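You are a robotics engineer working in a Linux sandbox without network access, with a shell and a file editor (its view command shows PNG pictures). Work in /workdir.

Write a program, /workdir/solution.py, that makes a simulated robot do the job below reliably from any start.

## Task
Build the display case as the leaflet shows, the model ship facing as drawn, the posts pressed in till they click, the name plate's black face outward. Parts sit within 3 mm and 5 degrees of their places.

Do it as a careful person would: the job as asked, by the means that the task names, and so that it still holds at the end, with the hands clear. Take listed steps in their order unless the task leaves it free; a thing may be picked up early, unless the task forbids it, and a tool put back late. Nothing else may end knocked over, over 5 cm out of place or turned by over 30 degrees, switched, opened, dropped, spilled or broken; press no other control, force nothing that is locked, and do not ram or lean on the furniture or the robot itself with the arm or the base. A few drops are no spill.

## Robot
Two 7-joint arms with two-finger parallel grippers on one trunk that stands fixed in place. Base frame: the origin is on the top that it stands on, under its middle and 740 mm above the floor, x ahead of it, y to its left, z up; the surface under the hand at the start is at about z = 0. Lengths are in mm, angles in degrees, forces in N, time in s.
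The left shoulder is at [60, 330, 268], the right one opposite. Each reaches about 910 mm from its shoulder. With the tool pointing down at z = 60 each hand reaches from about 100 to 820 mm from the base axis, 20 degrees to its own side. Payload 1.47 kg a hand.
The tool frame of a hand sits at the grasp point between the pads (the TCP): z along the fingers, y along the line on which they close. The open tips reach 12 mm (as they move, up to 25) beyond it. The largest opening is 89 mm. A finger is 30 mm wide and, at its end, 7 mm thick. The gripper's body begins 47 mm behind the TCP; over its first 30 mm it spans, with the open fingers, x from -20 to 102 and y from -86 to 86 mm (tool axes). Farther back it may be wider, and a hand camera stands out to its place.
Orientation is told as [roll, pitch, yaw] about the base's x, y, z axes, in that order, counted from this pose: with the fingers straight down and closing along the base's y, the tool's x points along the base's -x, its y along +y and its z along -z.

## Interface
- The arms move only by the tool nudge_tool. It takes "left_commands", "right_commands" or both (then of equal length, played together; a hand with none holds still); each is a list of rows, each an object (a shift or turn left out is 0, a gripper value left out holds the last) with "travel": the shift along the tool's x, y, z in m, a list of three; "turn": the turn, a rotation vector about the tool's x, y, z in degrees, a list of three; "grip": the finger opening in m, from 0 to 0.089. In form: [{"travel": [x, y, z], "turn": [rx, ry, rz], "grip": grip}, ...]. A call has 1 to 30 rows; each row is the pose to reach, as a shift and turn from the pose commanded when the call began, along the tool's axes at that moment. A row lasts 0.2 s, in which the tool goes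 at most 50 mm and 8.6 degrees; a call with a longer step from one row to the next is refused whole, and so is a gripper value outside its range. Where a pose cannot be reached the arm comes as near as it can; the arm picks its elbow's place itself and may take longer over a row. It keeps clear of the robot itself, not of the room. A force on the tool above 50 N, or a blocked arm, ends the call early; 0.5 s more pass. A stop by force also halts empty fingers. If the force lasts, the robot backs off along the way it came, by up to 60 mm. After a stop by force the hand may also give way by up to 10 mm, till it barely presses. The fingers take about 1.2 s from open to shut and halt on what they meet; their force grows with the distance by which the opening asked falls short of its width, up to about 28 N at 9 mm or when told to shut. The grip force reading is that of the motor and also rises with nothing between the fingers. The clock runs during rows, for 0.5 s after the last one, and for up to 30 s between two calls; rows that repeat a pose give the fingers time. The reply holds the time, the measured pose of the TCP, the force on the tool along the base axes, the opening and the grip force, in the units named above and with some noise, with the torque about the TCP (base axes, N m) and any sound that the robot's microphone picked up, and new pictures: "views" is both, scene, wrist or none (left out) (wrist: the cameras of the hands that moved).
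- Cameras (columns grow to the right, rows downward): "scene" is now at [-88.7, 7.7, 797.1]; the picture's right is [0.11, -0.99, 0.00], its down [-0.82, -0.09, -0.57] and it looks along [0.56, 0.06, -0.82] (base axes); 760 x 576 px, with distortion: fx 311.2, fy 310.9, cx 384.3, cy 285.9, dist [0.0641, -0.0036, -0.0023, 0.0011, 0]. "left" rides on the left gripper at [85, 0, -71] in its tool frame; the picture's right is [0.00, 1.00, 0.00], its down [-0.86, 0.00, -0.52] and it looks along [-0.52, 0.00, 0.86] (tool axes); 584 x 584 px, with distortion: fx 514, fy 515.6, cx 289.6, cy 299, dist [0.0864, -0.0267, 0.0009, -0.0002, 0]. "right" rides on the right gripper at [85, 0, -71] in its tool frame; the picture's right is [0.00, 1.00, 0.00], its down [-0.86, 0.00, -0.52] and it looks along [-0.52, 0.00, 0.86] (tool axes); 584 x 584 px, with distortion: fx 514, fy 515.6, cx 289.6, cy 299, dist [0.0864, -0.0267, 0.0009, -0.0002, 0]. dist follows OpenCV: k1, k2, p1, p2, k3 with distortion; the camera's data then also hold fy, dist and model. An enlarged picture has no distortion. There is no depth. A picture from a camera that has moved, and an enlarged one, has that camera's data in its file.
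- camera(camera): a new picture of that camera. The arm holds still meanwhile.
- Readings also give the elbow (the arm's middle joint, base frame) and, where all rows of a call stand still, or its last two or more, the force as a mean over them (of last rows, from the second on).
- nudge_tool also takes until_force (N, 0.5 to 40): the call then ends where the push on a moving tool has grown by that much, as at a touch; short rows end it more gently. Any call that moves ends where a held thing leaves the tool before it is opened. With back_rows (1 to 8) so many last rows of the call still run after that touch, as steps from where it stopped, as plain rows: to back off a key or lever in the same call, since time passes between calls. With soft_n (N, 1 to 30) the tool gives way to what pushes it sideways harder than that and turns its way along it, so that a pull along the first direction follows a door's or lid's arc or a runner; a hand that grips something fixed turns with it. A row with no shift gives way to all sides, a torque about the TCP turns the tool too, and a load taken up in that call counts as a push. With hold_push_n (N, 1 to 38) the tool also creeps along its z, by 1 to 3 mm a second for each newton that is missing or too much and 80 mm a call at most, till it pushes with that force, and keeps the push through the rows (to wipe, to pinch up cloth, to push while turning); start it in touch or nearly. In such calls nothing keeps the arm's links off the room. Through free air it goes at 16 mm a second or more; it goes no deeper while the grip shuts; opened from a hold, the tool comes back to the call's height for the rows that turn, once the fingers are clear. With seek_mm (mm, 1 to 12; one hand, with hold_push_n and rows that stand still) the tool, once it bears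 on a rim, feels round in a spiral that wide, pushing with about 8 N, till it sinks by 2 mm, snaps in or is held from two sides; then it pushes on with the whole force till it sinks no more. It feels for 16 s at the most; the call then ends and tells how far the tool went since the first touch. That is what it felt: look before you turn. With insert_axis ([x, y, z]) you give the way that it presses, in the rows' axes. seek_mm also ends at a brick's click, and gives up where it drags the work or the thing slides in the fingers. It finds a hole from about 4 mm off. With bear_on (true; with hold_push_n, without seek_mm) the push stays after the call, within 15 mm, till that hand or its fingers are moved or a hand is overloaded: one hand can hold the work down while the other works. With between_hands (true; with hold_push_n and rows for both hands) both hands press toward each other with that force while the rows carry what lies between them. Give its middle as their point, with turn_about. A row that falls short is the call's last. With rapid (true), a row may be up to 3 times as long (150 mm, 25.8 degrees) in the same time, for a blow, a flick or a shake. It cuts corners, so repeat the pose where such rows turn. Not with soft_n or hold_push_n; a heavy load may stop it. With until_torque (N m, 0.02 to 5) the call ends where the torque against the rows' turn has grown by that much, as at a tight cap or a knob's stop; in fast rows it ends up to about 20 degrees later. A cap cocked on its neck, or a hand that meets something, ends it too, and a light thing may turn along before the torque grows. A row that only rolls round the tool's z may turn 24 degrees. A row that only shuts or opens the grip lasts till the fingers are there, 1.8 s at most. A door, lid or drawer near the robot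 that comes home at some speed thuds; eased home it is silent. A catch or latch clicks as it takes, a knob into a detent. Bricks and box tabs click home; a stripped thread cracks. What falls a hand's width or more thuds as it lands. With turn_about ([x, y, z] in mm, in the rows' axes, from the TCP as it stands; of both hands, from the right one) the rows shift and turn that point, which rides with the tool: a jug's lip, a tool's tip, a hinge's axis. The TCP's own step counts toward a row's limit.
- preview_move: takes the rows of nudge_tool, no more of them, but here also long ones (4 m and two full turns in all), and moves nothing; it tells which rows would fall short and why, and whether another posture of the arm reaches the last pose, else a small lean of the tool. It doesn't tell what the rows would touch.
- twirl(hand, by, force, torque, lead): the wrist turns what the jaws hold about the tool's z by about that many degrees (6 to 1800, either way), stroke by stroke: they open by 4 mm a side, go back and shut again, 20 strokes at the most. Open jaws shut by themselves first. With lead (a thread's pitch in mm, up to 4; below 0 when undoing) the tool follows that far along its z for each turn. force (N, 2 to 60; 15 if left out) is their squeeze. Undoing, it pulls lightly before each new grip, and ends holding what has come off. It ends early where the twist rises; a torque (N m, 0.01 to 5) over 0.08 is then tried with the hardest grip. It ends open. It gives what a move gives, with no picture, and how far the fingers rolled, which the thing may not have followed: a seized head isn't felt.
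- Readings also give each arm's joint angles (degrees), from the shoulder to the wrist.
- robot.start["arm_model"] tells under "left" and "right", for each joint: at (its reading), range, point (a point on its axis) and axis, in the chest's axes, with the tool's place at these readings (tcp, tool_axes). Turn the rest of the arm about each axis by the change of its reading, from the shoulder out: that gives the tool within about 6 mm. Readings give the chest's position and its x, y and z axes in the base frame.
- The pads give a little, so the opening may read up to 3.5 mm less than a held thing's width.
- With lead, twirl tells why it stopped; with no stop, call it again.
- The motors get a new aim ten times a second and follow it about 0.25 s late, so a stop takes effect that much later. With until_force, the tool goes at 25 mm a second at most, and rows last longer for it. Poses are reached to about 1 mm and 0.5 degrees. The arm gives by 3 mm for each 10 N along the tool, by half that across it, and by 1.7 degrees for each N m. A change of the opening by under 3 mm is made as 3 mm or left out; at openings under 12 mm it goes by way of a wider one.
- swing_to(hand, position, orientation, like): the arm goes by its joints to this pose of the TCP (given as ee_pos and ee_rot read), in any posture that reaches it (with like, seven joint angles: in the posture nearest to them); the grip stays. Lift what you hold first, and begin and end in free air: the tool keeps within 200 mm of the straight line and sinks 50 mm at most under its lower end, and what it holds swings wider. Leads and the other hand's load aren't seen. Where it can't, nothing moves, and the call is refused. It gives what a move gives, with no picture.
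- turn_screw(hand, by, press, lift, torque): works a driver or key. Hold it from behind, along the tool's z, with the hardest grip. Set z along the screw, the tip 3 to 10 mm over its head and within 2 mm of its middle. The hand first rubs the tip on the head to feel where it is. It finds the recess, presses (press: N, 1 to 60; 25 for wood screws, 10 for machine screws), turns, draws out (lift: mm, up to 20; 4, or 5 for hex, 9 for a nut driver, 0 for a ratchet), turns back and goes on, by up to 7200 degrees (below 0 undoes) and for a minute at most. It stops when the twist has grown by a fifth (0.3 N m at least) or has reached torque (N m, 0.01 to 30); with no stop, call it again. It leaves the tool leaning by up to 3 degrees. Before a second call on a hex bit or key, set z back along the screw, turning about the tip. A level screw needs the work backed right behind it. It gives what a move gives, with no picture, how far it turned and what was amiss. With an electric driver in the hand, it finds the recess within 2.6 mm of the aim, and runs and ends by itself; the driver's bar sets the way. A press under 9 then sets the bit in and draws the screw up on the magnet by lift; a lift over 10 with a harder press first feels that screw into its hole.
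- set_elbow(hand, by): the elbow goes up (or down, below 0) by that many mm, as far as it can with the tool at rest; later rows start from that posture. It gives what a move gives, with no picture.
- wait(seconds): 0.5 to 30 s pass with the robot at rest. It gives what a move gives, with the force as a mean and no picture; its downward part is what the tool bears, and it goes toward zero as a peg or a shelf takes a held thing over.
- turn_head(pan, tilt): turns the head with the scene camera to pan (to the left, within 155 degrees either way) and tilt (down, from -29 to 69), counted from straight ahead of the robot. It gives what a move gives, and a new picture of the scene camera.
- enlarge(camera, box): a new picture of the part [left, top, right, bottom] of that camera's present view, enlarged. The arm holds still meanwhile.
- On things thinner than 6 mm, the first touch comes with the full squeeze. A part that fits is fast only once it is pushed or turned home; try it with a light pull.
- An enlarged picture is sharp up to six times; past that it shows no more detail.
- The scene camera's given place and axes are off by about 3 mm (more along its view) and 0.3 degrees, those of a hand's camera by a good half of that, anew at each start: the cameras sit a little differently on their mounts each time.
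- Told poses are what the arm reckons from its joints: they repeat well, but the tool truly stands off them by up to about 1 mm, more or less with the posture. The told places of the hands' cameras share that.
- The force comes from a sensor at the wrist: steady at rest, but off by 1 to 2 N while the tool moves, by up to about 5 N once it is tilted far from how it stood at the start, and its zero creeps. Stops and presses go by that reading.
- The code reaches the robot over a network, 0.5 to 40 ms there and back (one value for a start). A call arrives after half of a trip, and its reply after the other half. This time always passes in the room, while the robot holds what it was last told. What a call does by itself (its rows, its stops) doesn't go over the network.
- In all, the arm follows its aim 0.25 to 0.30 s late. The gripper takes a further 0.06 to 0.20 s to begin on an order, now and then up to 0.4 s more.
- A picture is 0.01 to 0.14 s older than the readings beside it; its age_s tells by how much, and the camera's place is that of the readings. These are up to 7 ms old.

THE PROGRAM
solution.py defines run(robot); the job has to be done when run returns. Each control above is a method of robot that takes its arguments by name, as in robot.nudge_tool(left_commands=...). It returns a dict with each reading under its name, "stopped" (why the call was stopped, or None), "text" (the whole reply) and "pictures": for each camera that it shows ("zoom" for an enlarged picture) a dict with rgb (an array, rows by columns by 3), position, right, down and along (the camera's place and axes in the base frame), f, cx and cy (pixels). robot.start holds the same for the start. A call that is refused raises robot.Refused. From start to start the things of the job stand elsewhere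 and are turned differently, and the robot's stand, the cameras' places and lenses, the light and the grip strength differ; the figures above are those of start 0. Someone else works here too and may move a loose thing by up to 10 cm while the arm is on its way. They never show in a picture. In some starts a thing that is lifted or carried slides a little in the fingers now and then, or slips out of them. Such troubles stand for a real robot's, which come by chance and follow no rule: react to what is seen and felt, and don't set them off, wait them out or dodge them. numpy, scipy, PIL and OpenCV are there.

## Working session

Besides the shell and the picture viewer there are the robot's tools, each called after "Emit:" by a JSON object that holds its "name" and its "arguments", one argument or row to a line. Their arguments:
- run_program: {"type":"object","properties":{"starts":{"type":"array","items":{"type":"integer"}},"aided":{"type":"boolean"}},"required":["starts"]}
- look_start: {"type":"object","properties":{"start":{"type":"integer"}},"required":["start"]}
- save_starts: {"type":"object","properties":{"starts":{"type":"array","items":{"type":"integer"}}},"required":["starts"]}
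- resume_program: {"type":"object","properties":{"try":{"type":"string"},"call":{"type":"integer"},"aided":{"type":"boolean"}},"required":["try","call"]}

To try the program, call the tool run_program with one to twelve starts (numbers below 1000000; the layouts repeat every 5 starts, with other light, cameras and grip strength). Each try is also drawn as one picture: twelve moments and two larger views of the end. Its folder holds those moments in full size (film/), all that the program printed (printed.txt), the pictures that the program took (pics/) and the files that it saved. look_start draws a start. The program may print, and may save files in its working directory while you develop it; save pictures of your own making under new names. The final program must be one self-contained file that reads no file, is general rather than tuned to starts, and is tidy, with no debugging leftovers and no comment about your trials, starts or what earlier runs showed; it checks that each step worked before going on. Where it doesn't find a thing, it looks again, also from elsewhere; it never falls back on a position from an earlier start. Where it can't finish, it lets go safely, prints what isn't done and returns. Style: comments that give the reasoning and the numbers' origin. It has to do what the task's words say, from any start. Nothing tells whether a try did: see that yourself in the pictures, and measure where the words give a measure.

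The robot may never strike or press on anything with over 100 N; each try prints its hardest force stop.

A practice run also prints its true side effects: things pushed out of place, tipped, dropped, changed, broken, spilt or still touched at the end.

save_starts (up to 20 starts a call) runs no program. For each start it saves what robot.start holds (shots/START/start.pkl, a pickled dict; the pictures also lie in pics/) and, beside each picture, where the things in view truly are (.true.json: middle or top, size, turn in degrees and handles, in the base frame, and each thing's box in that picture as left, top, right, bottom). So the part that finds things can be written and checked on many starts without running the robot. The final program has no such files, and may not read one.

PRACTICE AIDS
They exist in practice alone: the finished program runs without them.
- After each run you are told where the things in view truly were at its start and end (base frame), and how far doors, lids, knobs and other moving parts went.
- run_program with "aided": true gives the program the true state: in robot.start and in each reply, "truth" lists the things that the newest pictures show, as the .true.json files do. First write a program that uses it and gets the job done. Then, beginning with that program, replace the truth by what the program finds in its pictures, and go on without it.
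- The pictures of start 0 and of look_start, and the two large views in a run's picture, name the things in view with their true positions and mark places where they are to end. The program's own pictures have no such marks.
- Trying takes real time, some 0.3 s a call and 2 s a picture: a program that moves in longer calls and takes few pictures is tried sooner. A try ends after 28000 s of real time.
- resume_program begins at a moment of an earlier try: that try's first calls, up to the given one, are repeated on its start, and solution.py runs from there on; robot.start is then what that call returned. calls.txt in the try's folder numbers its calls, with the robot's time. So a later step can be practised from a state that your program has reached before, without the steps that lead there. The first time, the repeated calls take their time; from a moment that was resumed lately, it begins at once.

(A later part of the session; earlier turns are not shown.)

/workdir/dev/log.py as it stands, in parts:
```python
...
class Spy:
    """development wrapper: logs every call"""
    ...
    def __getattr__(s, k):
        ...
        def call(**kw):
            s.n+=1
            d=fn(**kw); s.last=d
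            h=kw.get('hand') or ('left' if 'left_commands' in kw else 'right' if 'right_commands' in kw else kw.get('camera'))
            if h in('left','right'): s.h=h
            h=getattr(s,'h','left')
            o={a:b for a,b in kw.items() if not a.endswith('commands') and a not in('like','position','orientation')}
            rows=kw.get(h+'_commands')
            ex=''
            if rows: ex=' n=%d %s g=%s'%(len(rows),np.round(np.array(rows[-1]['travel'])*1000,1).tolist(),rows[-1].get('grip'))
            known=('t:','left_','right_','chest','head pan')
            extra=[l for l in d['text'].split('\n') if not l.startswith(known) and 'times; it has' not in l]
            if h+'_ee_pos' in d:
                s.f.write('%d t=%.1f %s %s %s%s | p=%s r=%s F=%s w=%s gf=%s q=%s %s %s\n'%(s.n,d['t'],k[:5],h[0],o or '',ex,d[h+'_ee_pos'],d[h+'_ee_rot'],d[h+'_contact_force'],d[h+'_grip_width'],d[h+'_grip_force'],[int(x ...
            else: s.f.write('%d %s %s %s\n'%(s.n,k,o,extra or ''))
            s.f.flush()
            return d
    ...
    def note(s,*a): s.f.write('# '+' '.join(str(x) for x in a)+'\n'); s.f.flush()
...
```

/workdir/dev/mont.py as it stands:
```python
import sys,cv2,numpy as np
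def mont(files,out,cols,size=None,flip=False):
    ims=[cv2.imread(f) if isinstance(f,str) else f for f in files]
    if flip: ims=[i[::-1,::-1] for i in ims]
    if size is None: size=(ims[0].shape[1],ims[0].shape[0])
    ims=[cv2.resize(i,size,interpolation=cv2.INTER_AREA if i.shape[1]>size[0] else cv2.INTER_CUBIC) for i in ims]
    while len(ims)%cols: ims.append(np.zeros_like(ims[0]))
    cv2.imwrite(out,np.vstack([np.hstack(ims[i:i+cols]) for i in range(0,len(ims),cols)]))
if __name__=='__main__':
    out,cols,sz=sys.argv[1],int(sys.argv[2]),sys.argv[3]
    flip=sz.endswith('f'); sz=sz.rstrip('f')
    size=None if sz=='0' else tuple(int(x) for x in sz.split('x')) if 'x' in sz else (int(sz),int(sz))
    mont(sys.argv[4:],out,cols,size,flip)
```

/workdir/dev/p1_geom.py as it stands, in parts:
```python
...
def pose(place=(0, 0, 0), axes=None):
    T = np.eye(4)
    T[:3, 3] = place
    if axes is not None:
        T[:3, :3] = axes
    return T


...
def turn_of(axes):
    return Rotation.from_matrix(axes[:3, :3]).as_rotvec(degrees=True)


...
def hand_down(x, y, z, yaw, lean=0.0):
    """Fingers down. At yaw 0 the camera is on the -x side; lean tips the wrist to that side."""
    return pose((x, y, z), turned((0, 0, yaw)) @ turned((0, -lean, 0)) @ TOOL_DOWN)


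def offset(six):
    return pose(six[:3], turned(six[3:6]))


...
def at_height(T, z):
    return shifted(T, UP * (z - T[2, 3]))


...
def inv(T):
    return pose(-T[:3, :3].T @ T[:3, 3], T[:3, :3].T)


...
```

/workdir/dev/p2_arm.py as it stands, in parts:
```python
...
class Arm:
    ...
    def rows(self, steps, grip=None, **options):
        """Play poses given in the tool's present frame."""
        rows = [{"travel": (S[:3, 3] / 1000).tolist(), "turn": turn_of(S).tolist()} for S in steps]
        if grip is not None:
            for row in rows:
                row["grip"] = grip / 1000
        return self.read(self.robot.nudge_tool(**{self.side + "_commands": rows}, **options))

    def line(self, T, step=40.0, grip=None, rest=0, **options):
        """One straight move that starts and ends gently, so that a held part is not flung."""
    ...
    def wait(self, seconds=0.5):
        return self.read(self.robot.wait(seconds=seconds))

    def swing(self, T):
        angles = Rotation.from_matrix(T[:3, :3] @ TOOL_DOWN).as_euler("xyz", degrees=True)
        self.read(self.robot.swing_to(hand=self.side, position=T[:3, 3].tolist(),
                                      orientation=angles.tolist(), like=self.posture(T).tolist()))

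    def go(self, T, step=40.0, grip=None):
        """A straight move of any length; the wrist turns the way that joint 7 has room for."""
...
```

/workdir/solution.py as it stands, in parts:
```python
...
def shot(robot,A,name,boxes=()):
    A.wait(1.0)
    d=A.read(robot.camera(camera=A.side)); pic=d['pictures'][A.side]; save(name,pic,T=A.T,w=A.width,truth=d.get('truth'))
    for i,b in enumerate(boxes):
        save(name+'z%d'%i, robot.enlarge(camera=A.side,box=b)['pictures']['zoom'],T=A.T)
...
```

```bash
cd /workdir; cat runs/006_start0/log.txt; sed -i "s/d=A.read(robot.camera(camera=A.side))/d=robot.camera(camera=A.side)/" solution.py
```

```text
# [-1.30545138e+01 -1.53151213e+01  0.00000000e+00  1.16057073e+02
  1.16959737e-04  7.92534660e+01 -1.30376497e+01] 64.9429273546146 (np.float64(0.39312035801593265), np.float64(0.050730448712270476))
1 t=1.6 nudge l  n=5 [0.0, 0.0, -60.4] g=None | p=[445.5, 281.8, 340.1] r=[0.0, 0.0, 0.0] F=[0.0, -0.1, -0.1] w=88.8 gf=0.0 q=[73, -31, -50, 115, -24, 86, -150]  ["left joints allow a turn about the tool's z of: [70.0, -350.0]"]
2 t=5.1 swing l {'hand': 'left'} | p=[450.5, 420.2, 330.2] r=[-0.1, -0.1, -180.0] F=[0.1, 0.1, -0.1] w=88.8 gf=0.1 q=[-13, -15, 0, 115, 0, 79, -13]  
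# [-1.29380638e+01 -1.52989875e+01  0.00000000e+00  1.16045467e+02
  6.83025592e-04  7.92540028e+01 -1.29592658e+01] 64.95453301555901 (np.float64(0.32875756488744773), np.float64(0.10120752379502988))
3 t=6.7 nudge r  n=5 [0.0, 0.1, -76.8] g=None | p=[444.1, -128.6, 339.8] r=[0.1, -0.1, 0.0] F=[-0.1, 0.1, -0.1] w=88.8 gf=0.1 q=[46, -9, -17, 108, -2, 80, -150]  ["right joints allow a turn about the tool's z of: [330.0, -20.0]"]
4 t=10.1 swing r {'hand': 'right'} | p=[449.6, -420.4, 329.6] r=[0.0, 0.2, 179.9] F=[0.0, 0.2, -0.1] w=88.8 gf=0.1 q=[-9, -15, -2, 116, 0, 79, -12]  
5 camera {'camera': 'scene'} ['taken']
# 64.50134407666674
6 t=13.8 nudge l  n=15 [-12.2, 412.5, 159.5] g=None | p=[437.9, 7.3, 170.4] r=[-0.2, -0.1, 94.9] F=[-0.2, 0.1, 0.2] w=88.8 gf=0.1 q=[16, 9, 25, 116, -5, 55, -40]  ["left joints allow a turn about the tool's z of: [170.0, -220.0]"]
7 t=14.8 wait l {'seconds': 0.5} | p=[437.8, 7.7, 170.4] r=[-0.2, -0.1, 95.0] F=[-0.1, 0.1, 0.0] w=88.8 gf=0.1 q=[16, 9, 25, 116, -5, 55, -40]  
8 t=16.2 nudge l  n=4 [-0.3, -0.2, 0.4] g=None | p=[437.8, 7.7, 170.4] r=[-0.2, -0.1, 95.0] F=[0.0, 0.0, 0.1] w=88.8 gf=0.1 q=[16, 9, 25, 116, -5, 55, -40]  ["left joints allow a turn about the tool's z of: [170.0, -220.0]"]
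9 t=17.6 nudge l  n=4 [-0.3, -0.2, 0.4] g=None | p=[438.3, 7.7, 169.5] r=[0.3, 0.5, 95.0] F=[-0.1, 0.0, -0.1] w=88.8 gf=0.0 q=[16, 9, 25, 116, -4, 54, -41]  ["left joints allow a turn about the tool's z of: [170.0, -220.0]"]
10 t=19.0 nudge l  n=4 [-0.3, 0.3, -0.5] g=None | p=[438.2, 8.3, 170.4] r=[-0.2, -0.3, 95.0] F=[0.1, -0.1, 0.1] w=88.8 gf=0.0 q=[16, 9, 25, 116, -5, 55, -40]  ["left joints allow a turn about the tool's z of: [170.0, -220.0]"]
11 t=20.4 nudge l  n=4 [0.3, 0.2, 0.4] g=None | p=[438.3, 8.4, 169.5] r=[0.3, 0.3, 95.0] F=[0.1, 0.1, -0.1] w=88.8 gf=0.0 q=[16, 9, 25, 116, -4, 55, -41]  ["left joints allow a turn about the tool's z of: [170.0, -220.0]"]
12 t=21.9 wait l {'seconds': 1.0} | p=[438.3, 8.4, 169.5] r=[0.3, 0.3, 95.0] F=[0.1, -0.4, 0.0] w=88.8 gf=0.2 q=[16, 9, 25, 116, -4, 55, -41]  
13 camera {'camera': 'left'} ['taken']
```

Emit:
{"name": "run_program", "arguments": {
  "starts": [0],
  "aided": true
}}

```text
start 0: the program ran to its end; ended at 175 s after 131 calls; force stops 0; side effects: none; picture: runs/007_start0/film.png
truly, at the start (base frame, mm): plinth middle [438.0, 8.0, 11.0], turned 95.0 degrees; star backdrop middle [359.0, -219.0, 53.0], turned 93.0 degrees; wide pane middle [402.0, -217.0, 53.0], turned 93.0 degrees; narrow pane middle [445.0, -214.0, 53.0], turned 93.0 degrees; narrow pane middle [488.0, -212.0, 53.0], turned 93.0 degrees; name plate middle [531.0, -210.0, 20.0], turned 93.0 degrees; model ship middle [546.0, 260.0, 35.0], turned 87.0 degrees; case lid middle [438.0, 265.0, 20.0], turned 87.0 degrees; corner post middle [338.0, 199.0, 60.0], turned 87.0 degrees; corner post middle [340.0, 247.0, 60.0], turned 87.0 degrees; corner post middle [343.0, 295.0, 60.0], turned 87.0 degrees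; corner post middle [346.0, 343.0, 60.0], turned 87.0 degrees; pane tray middle [444.0, -214.0, 11.0], turned 93.0 degrees; post tray middle [454.0, 264.0, 10.0], turned 87.0 degrees; display case leaflet middle [188.0, 60.0, 133.0], turned 90.0 degrees
truly, at the end (base frame, mm): plinth middle [438.0, 8.0, 11.0], turned 95.0 degrees; star backdrop middle [359.0, -219.0, 53.0], turned 93.0 degrees; wide pane middle [402.0, -217.0, 53.0], turned 93.0 degrees; narrow pane middle [445.0, -214.0, 53.0], turned 93.0 degrees; narrow pane middle [488.0, -212.0, 53.0], turned 93.0 degrees; name plate middle [531.0, -210.0, 20.0], turned 93.0 degrees; model ship middle [546.0, 260.0, 35.0], turned 87.0 degrees; case lid middle [438.0, 265.0, 20.0], turned 87.0 degrees; corner post middle [338.0, 199.0, 60.0], turned 87.0 degrees; corner post middle [340.0, 247.0, 60.0], turned 87.0 degrees; corner post middle [343.0, 295.0, 60.0], turned 87.0 degrees; corner post middle [346.0, 343.0, 60.0], turned 87.0 degrees; pane tray middle [444.0, -214.0, 11.0], turned 93.0 degrees; post tray middle [454.0, 264.0, 10.0], turned 87.0 degrees; display case leaflet middle [188.0, 60.0, 133.0], turned 90.0 degrees
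```

```bash
cd /workdir; sed -i 's/if not l.startswith(known) and/if not l.startswith(known) and "joints allow" not in l and l!="taken" and/' dev/log.py; sed 's/\["[a-z]* joints allow.*//; s/gf=[0-9.]* //' runs/007_start0/log.txt > /tmp/l; sed -n '20,50p' /tmp/l | cut -c1-170; grep touch /tmp/l; grep -A3 -m1 until /tmp/l;  d=runs/007_start0; python3 dev/mont.py /tmp/a.png 4 400 $d/{cal_left-90,cal_left0,cal_left90,fing14,fing62,plate,platez0,plate2z0,ptray,ptray2,ptray3,scene}.png
```

```text
14 t=25.7 nudge l  n=15 [0.3, 0.1, -0.2] g=None | p=[438.0, 7.7, 170.3] r=[0.2, -0.1, -175.2] F=[0.3, -0.1, -0.1] w=88.8 q=[23, 8, 17, 116, -3, 55, 47]  
15 t=26.7 wait l {'seconds': 0.5} | p=[438.0, 7.8, 170.2] r=[0.2, -0.1, -175.2] F=[0.0, 0.0, -0.2] w=88.8 q=[23, 8, 17, 116, -3, 55, 47]  
16 t=28.1 nudge l  n=4 [0.0, -0.2, 0.2] g=None | p=[438.0, 7.8, 170.2] r=[0.2, -0.1, -174.7] F=[-0.2, -0.2, -0.2] w=88.8 q=[23, 8, 17, 116, -3, 55, 47]  
17 t=29.5 nudge l  n=4 [0.0, -0.2, 0.2] g=None | p=[437.7, 8.4, 170.1] r=[-0.3, -0.1, -175.3] F=[0.0, 0.0, 0.2] w=88.8 q=[23, 9, 17, 116, -3, 55, 47]  
18 t=30.9 nudge l  n=4 [0.3, 0.4, 0.1] g=None | p=[438.5, 8.5, 169.9] r=[0.2, -0.1, -174.8] F=[0.0, -0.3, 0.1] w=88.8 q=[23, 9, 17, 116, -3, 55, 47]  
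19 t=32.2 nudge l  n=4 [-0.5, 0.5, -0.1] g=None | p=[437.6, 7.2, 170.1] r=[0.2, 0.4, -174.8] F=[-0.1, 0.3, -0.2] w=88.8 q=[23, 8, 17, 116, -3, 54, 48]  
20 t=33.8 wait l {'seconds': 1.0} | p=[437.6, 7.2, 170.1] r=[0.2, 0.4, -174.8] F=[-0.2, 0.2, 0.0] w=88.8 q=[23, 8, 17, 116, -3, 54, 48]  
21 camera {'camera': 'left'} ['taken']
# 39.585244947121055
22 t=37.4 nudge l  n=15 [0.5, -0.8, 0.1] g=None | p=[438.3, 8.5, 169.5] r=[0.0, 0.2, -85.4] F=[0.2, 0.3, 0.2] w=88.8 q=[30, 8, 10, 116, -2, 55, 136]  
23 t=38.5 wait l {'seconds': 0.5} | p=[438.2, 8.5, 169.4] r=[0.0, 0.2, -85.5] F=[-0.1, 0.4, -0.1] w=88.8 q=[30, 8, 10, 116, -2, 55, 136]  
24 t=39.9 nudge l  n=4 [-0.5, -0.2, -0.6] g=None | p=[438.2, 8.3, 170.4] r=[0.0, 0.2, -85.0] F=[0.0, 0.2, 0.1] w=88.8 q=[30, 8, 10, 116, -2, 55, 137]  
25 t=41.2 nudge l  n=4 [-0.3, -0.2, 0.4] g=None | p=[437.9, 7.4, 170.1] r=[0.0, -0.3, -84.5] F=[0.0, 0.3, 0.0] w=88.8 q=[30, 8, 10, 116, -1, 54, 137]  
26 t=42.6 nudge l  n=4 [0.6, 0.2, 0.1] g=None | p=[438.0, 8.4, 170.3] r=[0.0, 0.2, -85.0] F=[0.0, 0.2, 0.2] w=88.8 q=[30, 8, 10, 116, -2, 55, 137]  
27 t=44.0 nudge l  n=4 [-0.4, -0.0, 0.3] g=None | p=[438.1, 7.5, 170.0] r=[0.0, 0.2, -85.0] F=[-0.1, 0.1, -0.2] w=88.8 q=[30, 8, 10, 116, -2, 55, 137]  
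28 t=45.5 wait l {'seconds': 1.0} | p=[438.0, 7.5, 169.9] r=[0.0, 0.2, -85.0] F=[0.1, 0.1, -0.1] w=88.8 q=[30, 8, 10, 116, -2, 55, 137]  
29 camera {'camera': 'left'} ['taken']
30 t=49.2 nudge l  n=15 [0.1, 20.0, 99.9] g=None | p=[457.9, 9.8, 69.5] r=[0.3, -0.3, -175.0] F=[-0.3, 0.0, 0.0] w=88.8 q=[20, 21, 18, 118, -9, 41, 50]  
31 t=50.0 nudge l  n=1 [0.0, 0.0, 0.0] g=0.089 | p=[457.9, 9.9, 69.8] r=[0.3, -0.2, -174.9] F=[-0.1, 0.3, 0.0] w=88.8 q=[20, 21, 18, 118, -9, 41, 50]  
32 t=51.0 wait l {'seconds': 0.5} | p=[457.9, 9.9, 69.8] r=[0.3, -0.3, -174.9] F=[-0.1, 0.2, -0.1] w=88.8 q=[20, 21, 18, 118, -9, 41, 50]  
33 t=52.5 wait l {'seconds': 1.0} | p=[457.9, 9.9, 69.8] r=[0.3, -0.3, -174.9] F=[0.1, 0.1, -0.1] w=88.8 q=[20, 21, 18, 118, -9, 41, 50]  
34 camera {'camera': 'left'} ['taken']
35 t=55.3 nudge l {'until_force': 3} n=10 [0.2, -0.2, 39.8] g=None | p=[458.2, 9.6, 34.5] r=[0.2, -0.2, -174.9] F=[-0.3, 0.2, 0.6] w=88.8 q=[20, 26, 19, 118, -13, 37, 53]
36 t=56.4 wait l {'seconds': 0.5} | p=[458.2, 9.6, 34.6] r=[0.3, -0.2, -174.9] F=[-0.1, 0.2, 0.4] w=88.8 q=[20, 26, 19, 118, -13, 37, 53]  
# touch 89 88.8 34.6 [-0.1  0.2  0.4]
37 t=57.1 nudge l  n=1 [-0.1, 0.1, -25.4] g=None | p=[457.5, 9.9, 59.9] r=[0.3, -0.3, -174.9] F=[-0.2, -0.3, 0.3] w=88.8 q=[19, 22, 20, 118, -11, 40, 51]  
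38 t=58.3 nudge l  n=1 [0.0, 0.0, 0.0] g=0.07 | p=[457.7, 9.8, 60.0] r=[0.3, -0.2, -175.4] F=[-0.2, 0.4, 0.1] w=70.0 q=[19, 22, 20, 118, -11, 40, 51]  
39 t=59.4 wait l {'seconds': 0.5} | p=[457.7, 9.8, 60.1] r=[0.3, -0.2, -175.4] F=[-0.2, 0.2, 0.0] w=70.0 q=[19, 22, 20, 118, -11, 40, 51]  
40 t=60.9 wait l {'seconds': 1.0} | p=[457.7, 9.8, 60.1] r=[0.3, -0.2, -175.4] F=[-0.1, -0.1, 0.0] w=70.0 q=[19, 22, 20, 118, -11, 40, 51]  
41 camera {'camera': 'left'} ['taken']
42 t=62.9 nudge l {'until_force': 3} n=8 [0.1, -0.2, 30.1] g=None | p=[457.9, 9.3, 40.6] r=[0.2, -0.2, -175.4] F=[-0.5, 0.2, 1.0] w=70.0 q=[20, 25, 19, 118, -12, 37, 52] 
# touch 89 88.8 34.6 [-0.1  0.2  0.4]
# touch 70 70.0 40.7 [-0.1  0.3  0.8]
# touch 62 62.0 42.7 [-0.1  0.   0.9]
# touch 40 40.0 46.3 [0.2 0.5 0.5]
# touch 25 24.8 47.1 [0.1 0.1 0.7]
# touch 14 14.0 47.2 [0.1 0.  0.3]
# touch 3 4.0 47.0 [0.  0.3 0.2]
# touch 0 0.0 46.4 [0.  0.1 0.2]
35 t=55.3 nudge l {'until_force': 3} n=10 [0.2, -0.2, 39.8] g=None | p=[458.2, 9.6, 34.5] r=[0.2, -0.2, -174.9] F=[-0.3, 0.2, 0.6] w=88.8 q=[20, 26, 19, 118, -13, 37, 53] stopped in row 10 (left hand): the force on the tool changed by as much as was asked; the commanded pose now lies on the row's line, as far along as the tool got 
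36 t=56.4 wait l {'seconds': 0.5} | p=[458.2, 9.6, 34.6] r=[0.3, -0.2, -174.9] F=[-0.1, 0.2, 0.4] w=88.8 q=[20, 26, 19, 118, -13, 37, 53]  
# touch 89 88.8 34.6 [-0.1  0.2  0.4]
37 t=57.1 nudge l  n=1 [-0.1, 0.1, -25.4] g=None | p=[457.5, 9.9, 59.9] r=[0.3, -0.3, -174.9] F=[-0.2, -0.3, 0.3] w=88.8 q=[19, 22, 20, 118, -11, 40, 51]  
```

View /tmp/a.png

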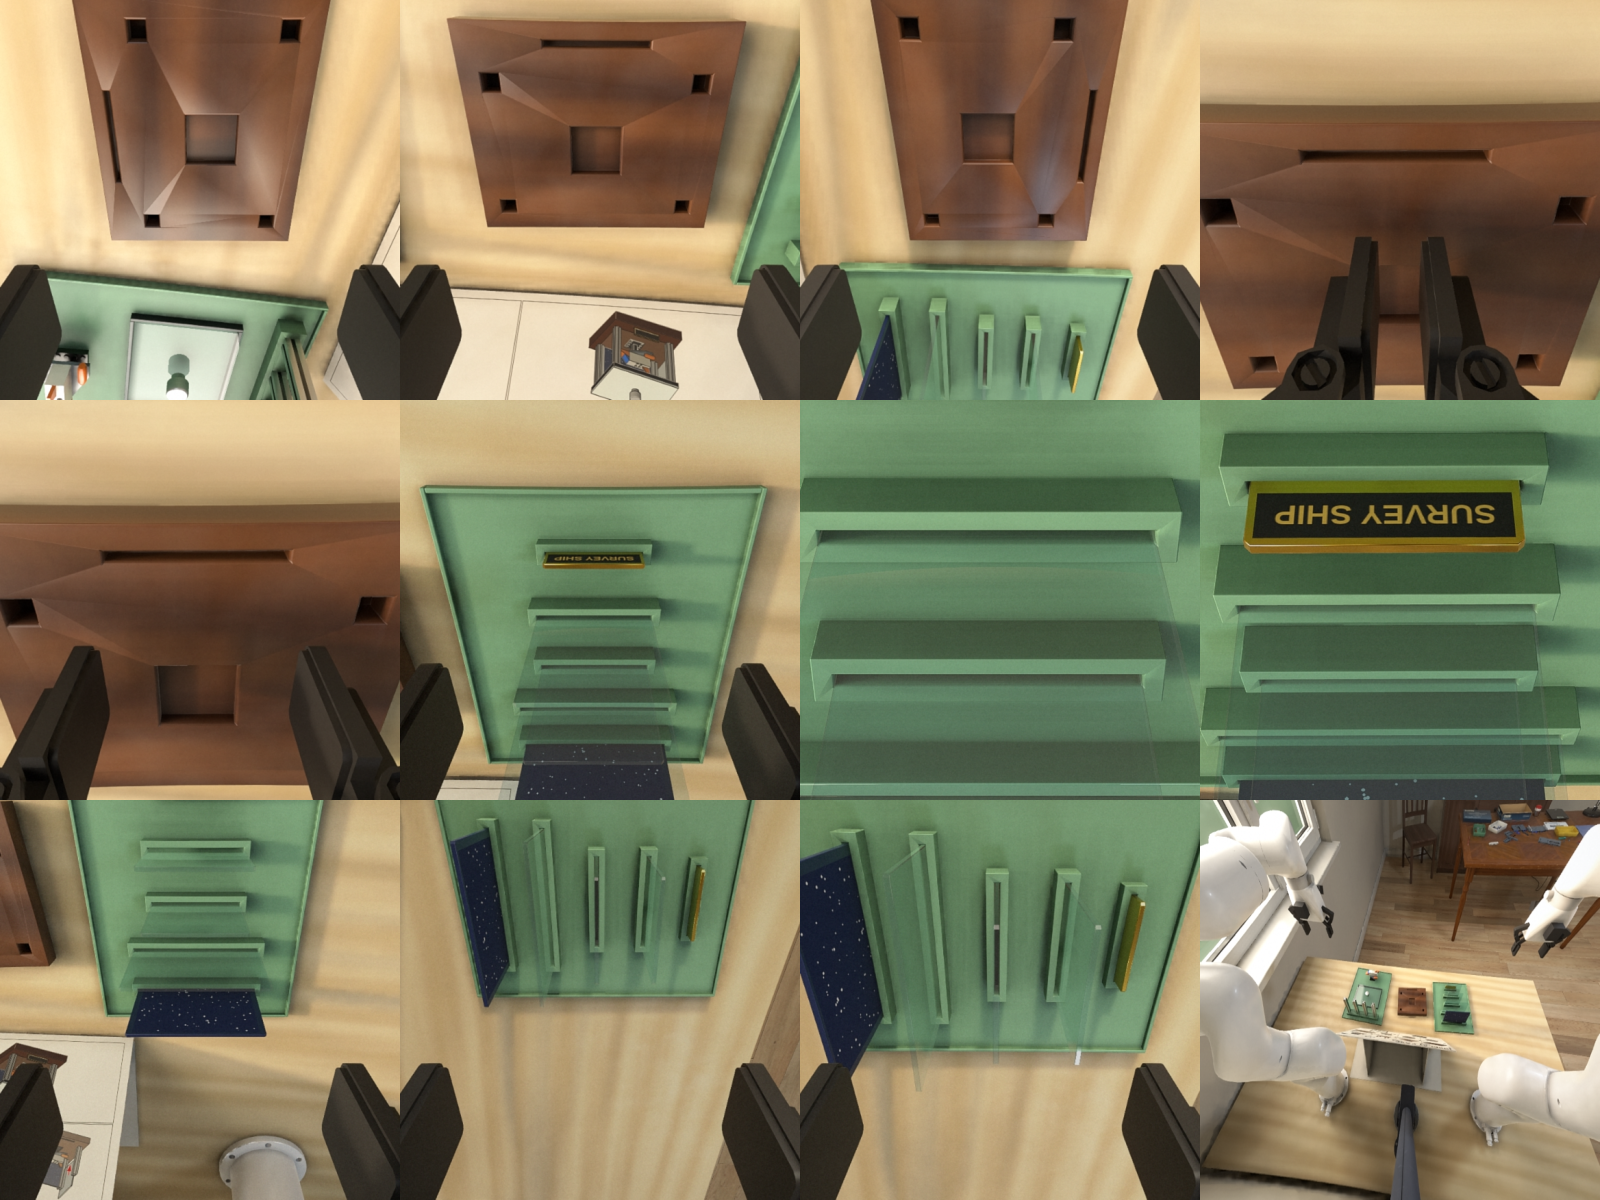

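```bash
cd /workdir; cat dev/p1_geom.py dev/p2_arm.py dev/log.py > solution.py; cat >> solution.py <<'EOF'
def run(robot):
    robot=Spy(robot)
    A=Arm(robot,'left')
    A.line(at_height(A.T,340)); A.swing(hand_down(450,300,330,180))
    T=hand_down(440,40,150,180); A.go(T); A.wait()
    T0=A.T
    def rep(tag):
        D=inv(T0)@A.T; robot.note(tag,np.round(D[:3,3],1),np.round(turn_of(D),1), A.joints)
    for ax in (0,):
      c=0
      for s in [0.15]*8+[-0.15]*8+[0,0]:
        v=np.zeros(6); v[ax]=s; c+=s; A.rows([offset(v)]*2); rep('t%d %.2f'%(ax,c))
    c=0
    for s in [0.1]*8+[-0.1]*8:
        v=np.zeros(6); v[4]=s; c+=s; A.rows([offset(v)]*2); rep('r%d %.2f'%(4,c))
    A.rows([pose((0,0,z)) for z in (10,20,30,40)]); rep('down'); A.wait(); rep('w')
    for i in range(8):
        A.rows([pose((0,0,z)) for z in (2,4,6)]); rep('d6')
    A.rows([pose((0,0,-z)) for z in (10,20,30,40)]); rep('up'); A.wait(); rep('w')
EOF
```

```text
(no output)
```

Emit:
{"name": "run_program", "arguments": {
  "starts": [0]
}}

```text
start 0: the program ran to its end; ended at 57 s after 50 calls; force stops 0; side effects: none; picture: runs/008_start0/film.png
truly, at the start (base frame, mm): plinth middle [438.0, 8.0, 11.0], turned 95.0 degrees; star backdrop middle [359.0, -219.0, 53.0], turned 93.0 degrees; wide pane middle [402.0, -217.0, 53.0], turned 93.0 degrees; narrow pane middle [445.0, -214.0, 53.0], turned 93.0 degrees; narrow pane middle [488.0, -212.0, 53.0], turned 93.0 degrees; name plate middle [531.0, -210.0, 20.0], turned 93.0 degrees; model ship middle [546.0, 260.0, 35.0], turned 87.0 degrees; case lid middle [438.0, 265.0, 20.0], turned 87.0 degrees; corner post middle [338.0, 199.0, 60.0], turned 87.0 degrees; corner post middle [340.0, 247.0, 60.0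], turned 87.0 degrees; corner post middle [343.0, 295.0, 60.0], turned 87.0 degrees; corner post middle [346.0, 343.0, 60.0], turned 87.0 degrees; pane tray middle [444.0, -214.0, 11.0], turned 93.0 degrees; post tray middle [454.0, 264.0, 10.0], turned 87.0 degrees; display case leaflet middle [188.0, 60.0, 133.0], turned 90.0 degrees
truly, at the end (base frame, mm): plinth middle [438.0, 8.0, 11.0], turned 95.0 degrees; star backdrop middle [359.0, -219.0, 53.0], turned 93.0 degrees; wide pane middle [402.0, -217.0, 53.0], turned 93.0 degrees; narrow pane middle [445.0, -214.0, 53.0], turned 93.0 degrees; narrow pane middle [488.0, -212.0, 53.0], turned 93.0 degrees; name plate middle [531.0, -210.0, 20.0], turned 93.0 degrees; model ship middle [546.0, 260.0, 35.0], turned 87.0 degrees; case lid middle [438.0, 265.0, 20.0], turned 87.0 degrees; corner post middle [338.0, 199.0, 60.0], turned 87.0 degrees; corner post middle [340.0, 247.0, 60.0], turned 87.0 degrees; corner post middle [343.0, 295.0, 60.0], turned 87.0 degrees; corner post middle [346.0, 343.0, 60.0], turned 87.0 degrees; display case leaflet middle [188.0, 60.0, 133.0], turned 90.0 degrees; post tray middle [454.0, 264.0, 10.0], turned 87.0 degrees; pane tray middle [444.0, -214.0, 11.0], turned 93.0 degrees
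```

```bash
cd /workdir; grep '^#' runs/008_start0/log.txt
```

```text
# t0 0.15 [0. 0. 0.] [0. 0. 0.] [ 18.6   7.3  19.2 122.2  -3.   50.8  39.5]
# t0 0.30 [0. 0. 0.] [0. 0. 0.] [ 18.6   7.3  19.2 122.2  -3.   50.8  39.5]
# t0 0.45 [0. 0. 0.] [0. 0. 0.] [ 18.6   7.3  19.2 122.2  -3.   50.8  39.5]
# t0 0.60 [0. 0. 0.] [0. 0. 0.] [ 18.6   7.3  19.2 122.2  -3.   50.8  39.5]
# t0 0.75 [0. 0. 0.] [0. 0. 0.] [ 18.6   7.3  19.2 122.2  -3.   50.8  39.5]
# t0 0.90 [0. 0. 0.] [0. 0. 0.] [ 18.6   7.3  19.2 122.2  -3.   50.8  39.5]
# t0 1.05 [0. 0. 0.] [0. 0. 0.] [ 18.6   7.3  19.2 122.2  -3.   50.8  39.5]
# t0 1.20 [ 0.8 -0.2  0.3] [0. 0. 0.] [ 18.5   7.4  19.2 122.   -3.1  50.8  39.5]
# t0 1.05 [ 0.8 -0.1  0.3] [0. 0. 0.] [ 18.5   7.4  19.2 122.   -3.1  50.8  39.5]
# t0 0.90 [ 0.7 -0.1  0.3] [0. 0. 0.] [ 18.5   7.4  19.2 122.   -3.1  50.8  39.5]
# t0 0.75 [ 0.7 -0.1  0.3] [0. 0. 0.] [ 18.5   7.4  19.2 122.   -3.1  50.8  39.5]
# t0 0.60 [-0.2 -0.   0.2] [0. 0. 0.] [ 18.6   7.3  19.2 122.2  -3.   50.8  39.5]
# t0 0.45 [-0.2 -0.   0.2] [0. 0. 0.] [ 18.6   7.3  19.2 122.2  -3.   50.8  39.5]
# t0 0.30 [-0.2 -0.   0.2] [0. 0. 0.] [ 18.6   7.3  19.2 122.2  -3.   50.8  39.5]
# t0 0.15 [-0.2 -0.   0.2] [0. 0. 0.] [ 18.6   7.3  19.2 122.2  -3.   50.8  39.5]
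# t0 -0.00 [-0.2 -0.   0.2] [0. 0. 0.] [ 18.6   7.3  19.2 122.2  -3.   50.8  39.5]
# t0 -0.00 [-0.2 -0.   0.2] [0. 0. 0.] [ 18.6   7.3  19.2 122.2  -3.   50.8  39.5]
# t0 -0.00 [-0.2 -0.   0.2] [0. 0. 0.] [ 18.6   7.3  19.2 122.2  -3.   50.8  39.5]
# r4 0.10 [-0.2 -0.   0.2] [0. 0. 0.] [ 18.6   7.3  19.2 122.2  -3.   50.8  39.5]
# r4 0.20 [-0.2 -0.   0.2] [0. 0. 0.] [ 18.6   7.3  19.2 122.2  -3.   50.8  39.5]
# r4 0.30 [-0.3 -0.   0.2] [0.1 0.5 0. ] [ 18.7   7.   19.3 122.6  -3.4  50.2  39.9]
# r4 0.40 [-0.3 -0.   0.3] [0.1 0.5 0. ] [ 18.7   7.   19.3 122.6  -3.4  50.3  39.9]
# r4 0.50 [-0.3 -0.   0.2] [0.1 0.5 0. ] [ 18.7   7.   19.3 122.6  -3.4  50.3  39.9]
# r4 0.60 [-0.3 -0.   0.2] [0.1 0.5 0. ] [ 18.7   7.   19.3 122.6  -3.4  50.3  39.9]
# r4 0.70 [-0.3 -0.   0.2] [0.1 0.5 0. ] [ 18.7   7.   19.3 122.6  -3.4  50.3  39.9]
# r4 0.80 [-0.4 -0.   0.2] [0.1 1.  0. ] [ 18.8   6.8  19.3 123.   -3.8  49.7  40.3]
# r4 0.70 [-0.4 -0.   0.3] [0.1 1.  0. ] [ 18.8   6.8  19.3 123.   -3.8  49.7  40.3]
# r4 0.60 [-0.2  0.2  0.3] [0.1 0.6 0.1] [ 18.7   7.   19.3 122.6  -3.4  50.2  39.9]
# r4 0.50 [-0.3 -0.   0.3] [0.1 0.5 0. ] [ 18.7   7.1  19.3 122.6  -3.4  50.2  39.9]
# r4 0.40 [-0.3 -0.   0.3] [0.1 0.5 0. ] [ 18.7   7.   19.3 122.6  -3.4  50.2  39.9]
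# r4 0.30 [-0.3 -0.   0.3] [0.1 0.5 0. ] [ 18.7   7.   19.3 122.6  -3.4  50.2  39.9]
# r4 0.20 [-0.3 -0.   0.3] [0.1 0.5 0. ] [ 18.7   7.   19.3 122.6  -3.4  50.2  39.9]
# r4 0.10 [-0.3 -0.   0.3] [0.1 0.5 0. ] [ 18.7   7.   19.2 122.6  -3.4  50.2  39.9]
# r4 0.00 [-0.5 -0.1 -0.3] [0. 0. 0.] [ 18.6   7.2  19.2 122.2  -3.   50.9  39.5]
# down [-0.4 -0.5 40. ] [ 0.1 -0.   0.1] [ 19.   11.3  18.7 124.6  -5.   44.7  40.9]
# w [-0.5 -0.5 39.6] [0. 0. 0.] [ 19.   11.2  18.7 124.6  -5.   44.6  40.9]
# d6 [-0.1 -0.4 46.4] [0. 0. 0.] [ 19.1  12.   18.6 124.9  -5.4  43.6  41.2]
# d6 [-0.2 -0.6 52.1] [0. 0. 0.] [ 19.2  12.7  18.5 125.1  -5.8  42.8  41.5]
# d6 [-0.4 -0.6 57.9] [0. 0. 0.] [ 19.3  13.4  18.3 125.4  -6.2  41.9  41.7]
# d6 [ 0.1 -0.2 63.7] [0. 0. 0.] [ 19.4  14.1  18.2 125.5  -6.6  41.1  42. ]
# d6 [ 0.1 -0.1 69.8] [0. 0. 0.] [ 19.6  14.9  18.  125.7  -7.   40.1  42.3]
# d6 [-0.2  0.  75.4] [0. 0. 0.] [ 19.7  15.6  17.8 125.9  -7.3  39.3  42.6]
# d6 [-0.3 -0.2 82.2] [0. 0. 0.] [ 19.9  16.4  17.6 126.   -7.8  38.4  42.9]
# d6 [-0.1  0.2 87.5] [0. 0. 0.] [ 20.   17.1  17.4 126.1  -8.2  37.6  43.2]
# up [-0.1 -0.2 47.8] [-0.   0.1  0. ] [ 19.2  12.2  18.5 125.   -5.5  43.3  41.2]
# w [-0.3 -0.2 47.8] [0. 0. 0.] [ 19.2  12.2  18.5 125.   -5.5  43.4  41.2]
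```

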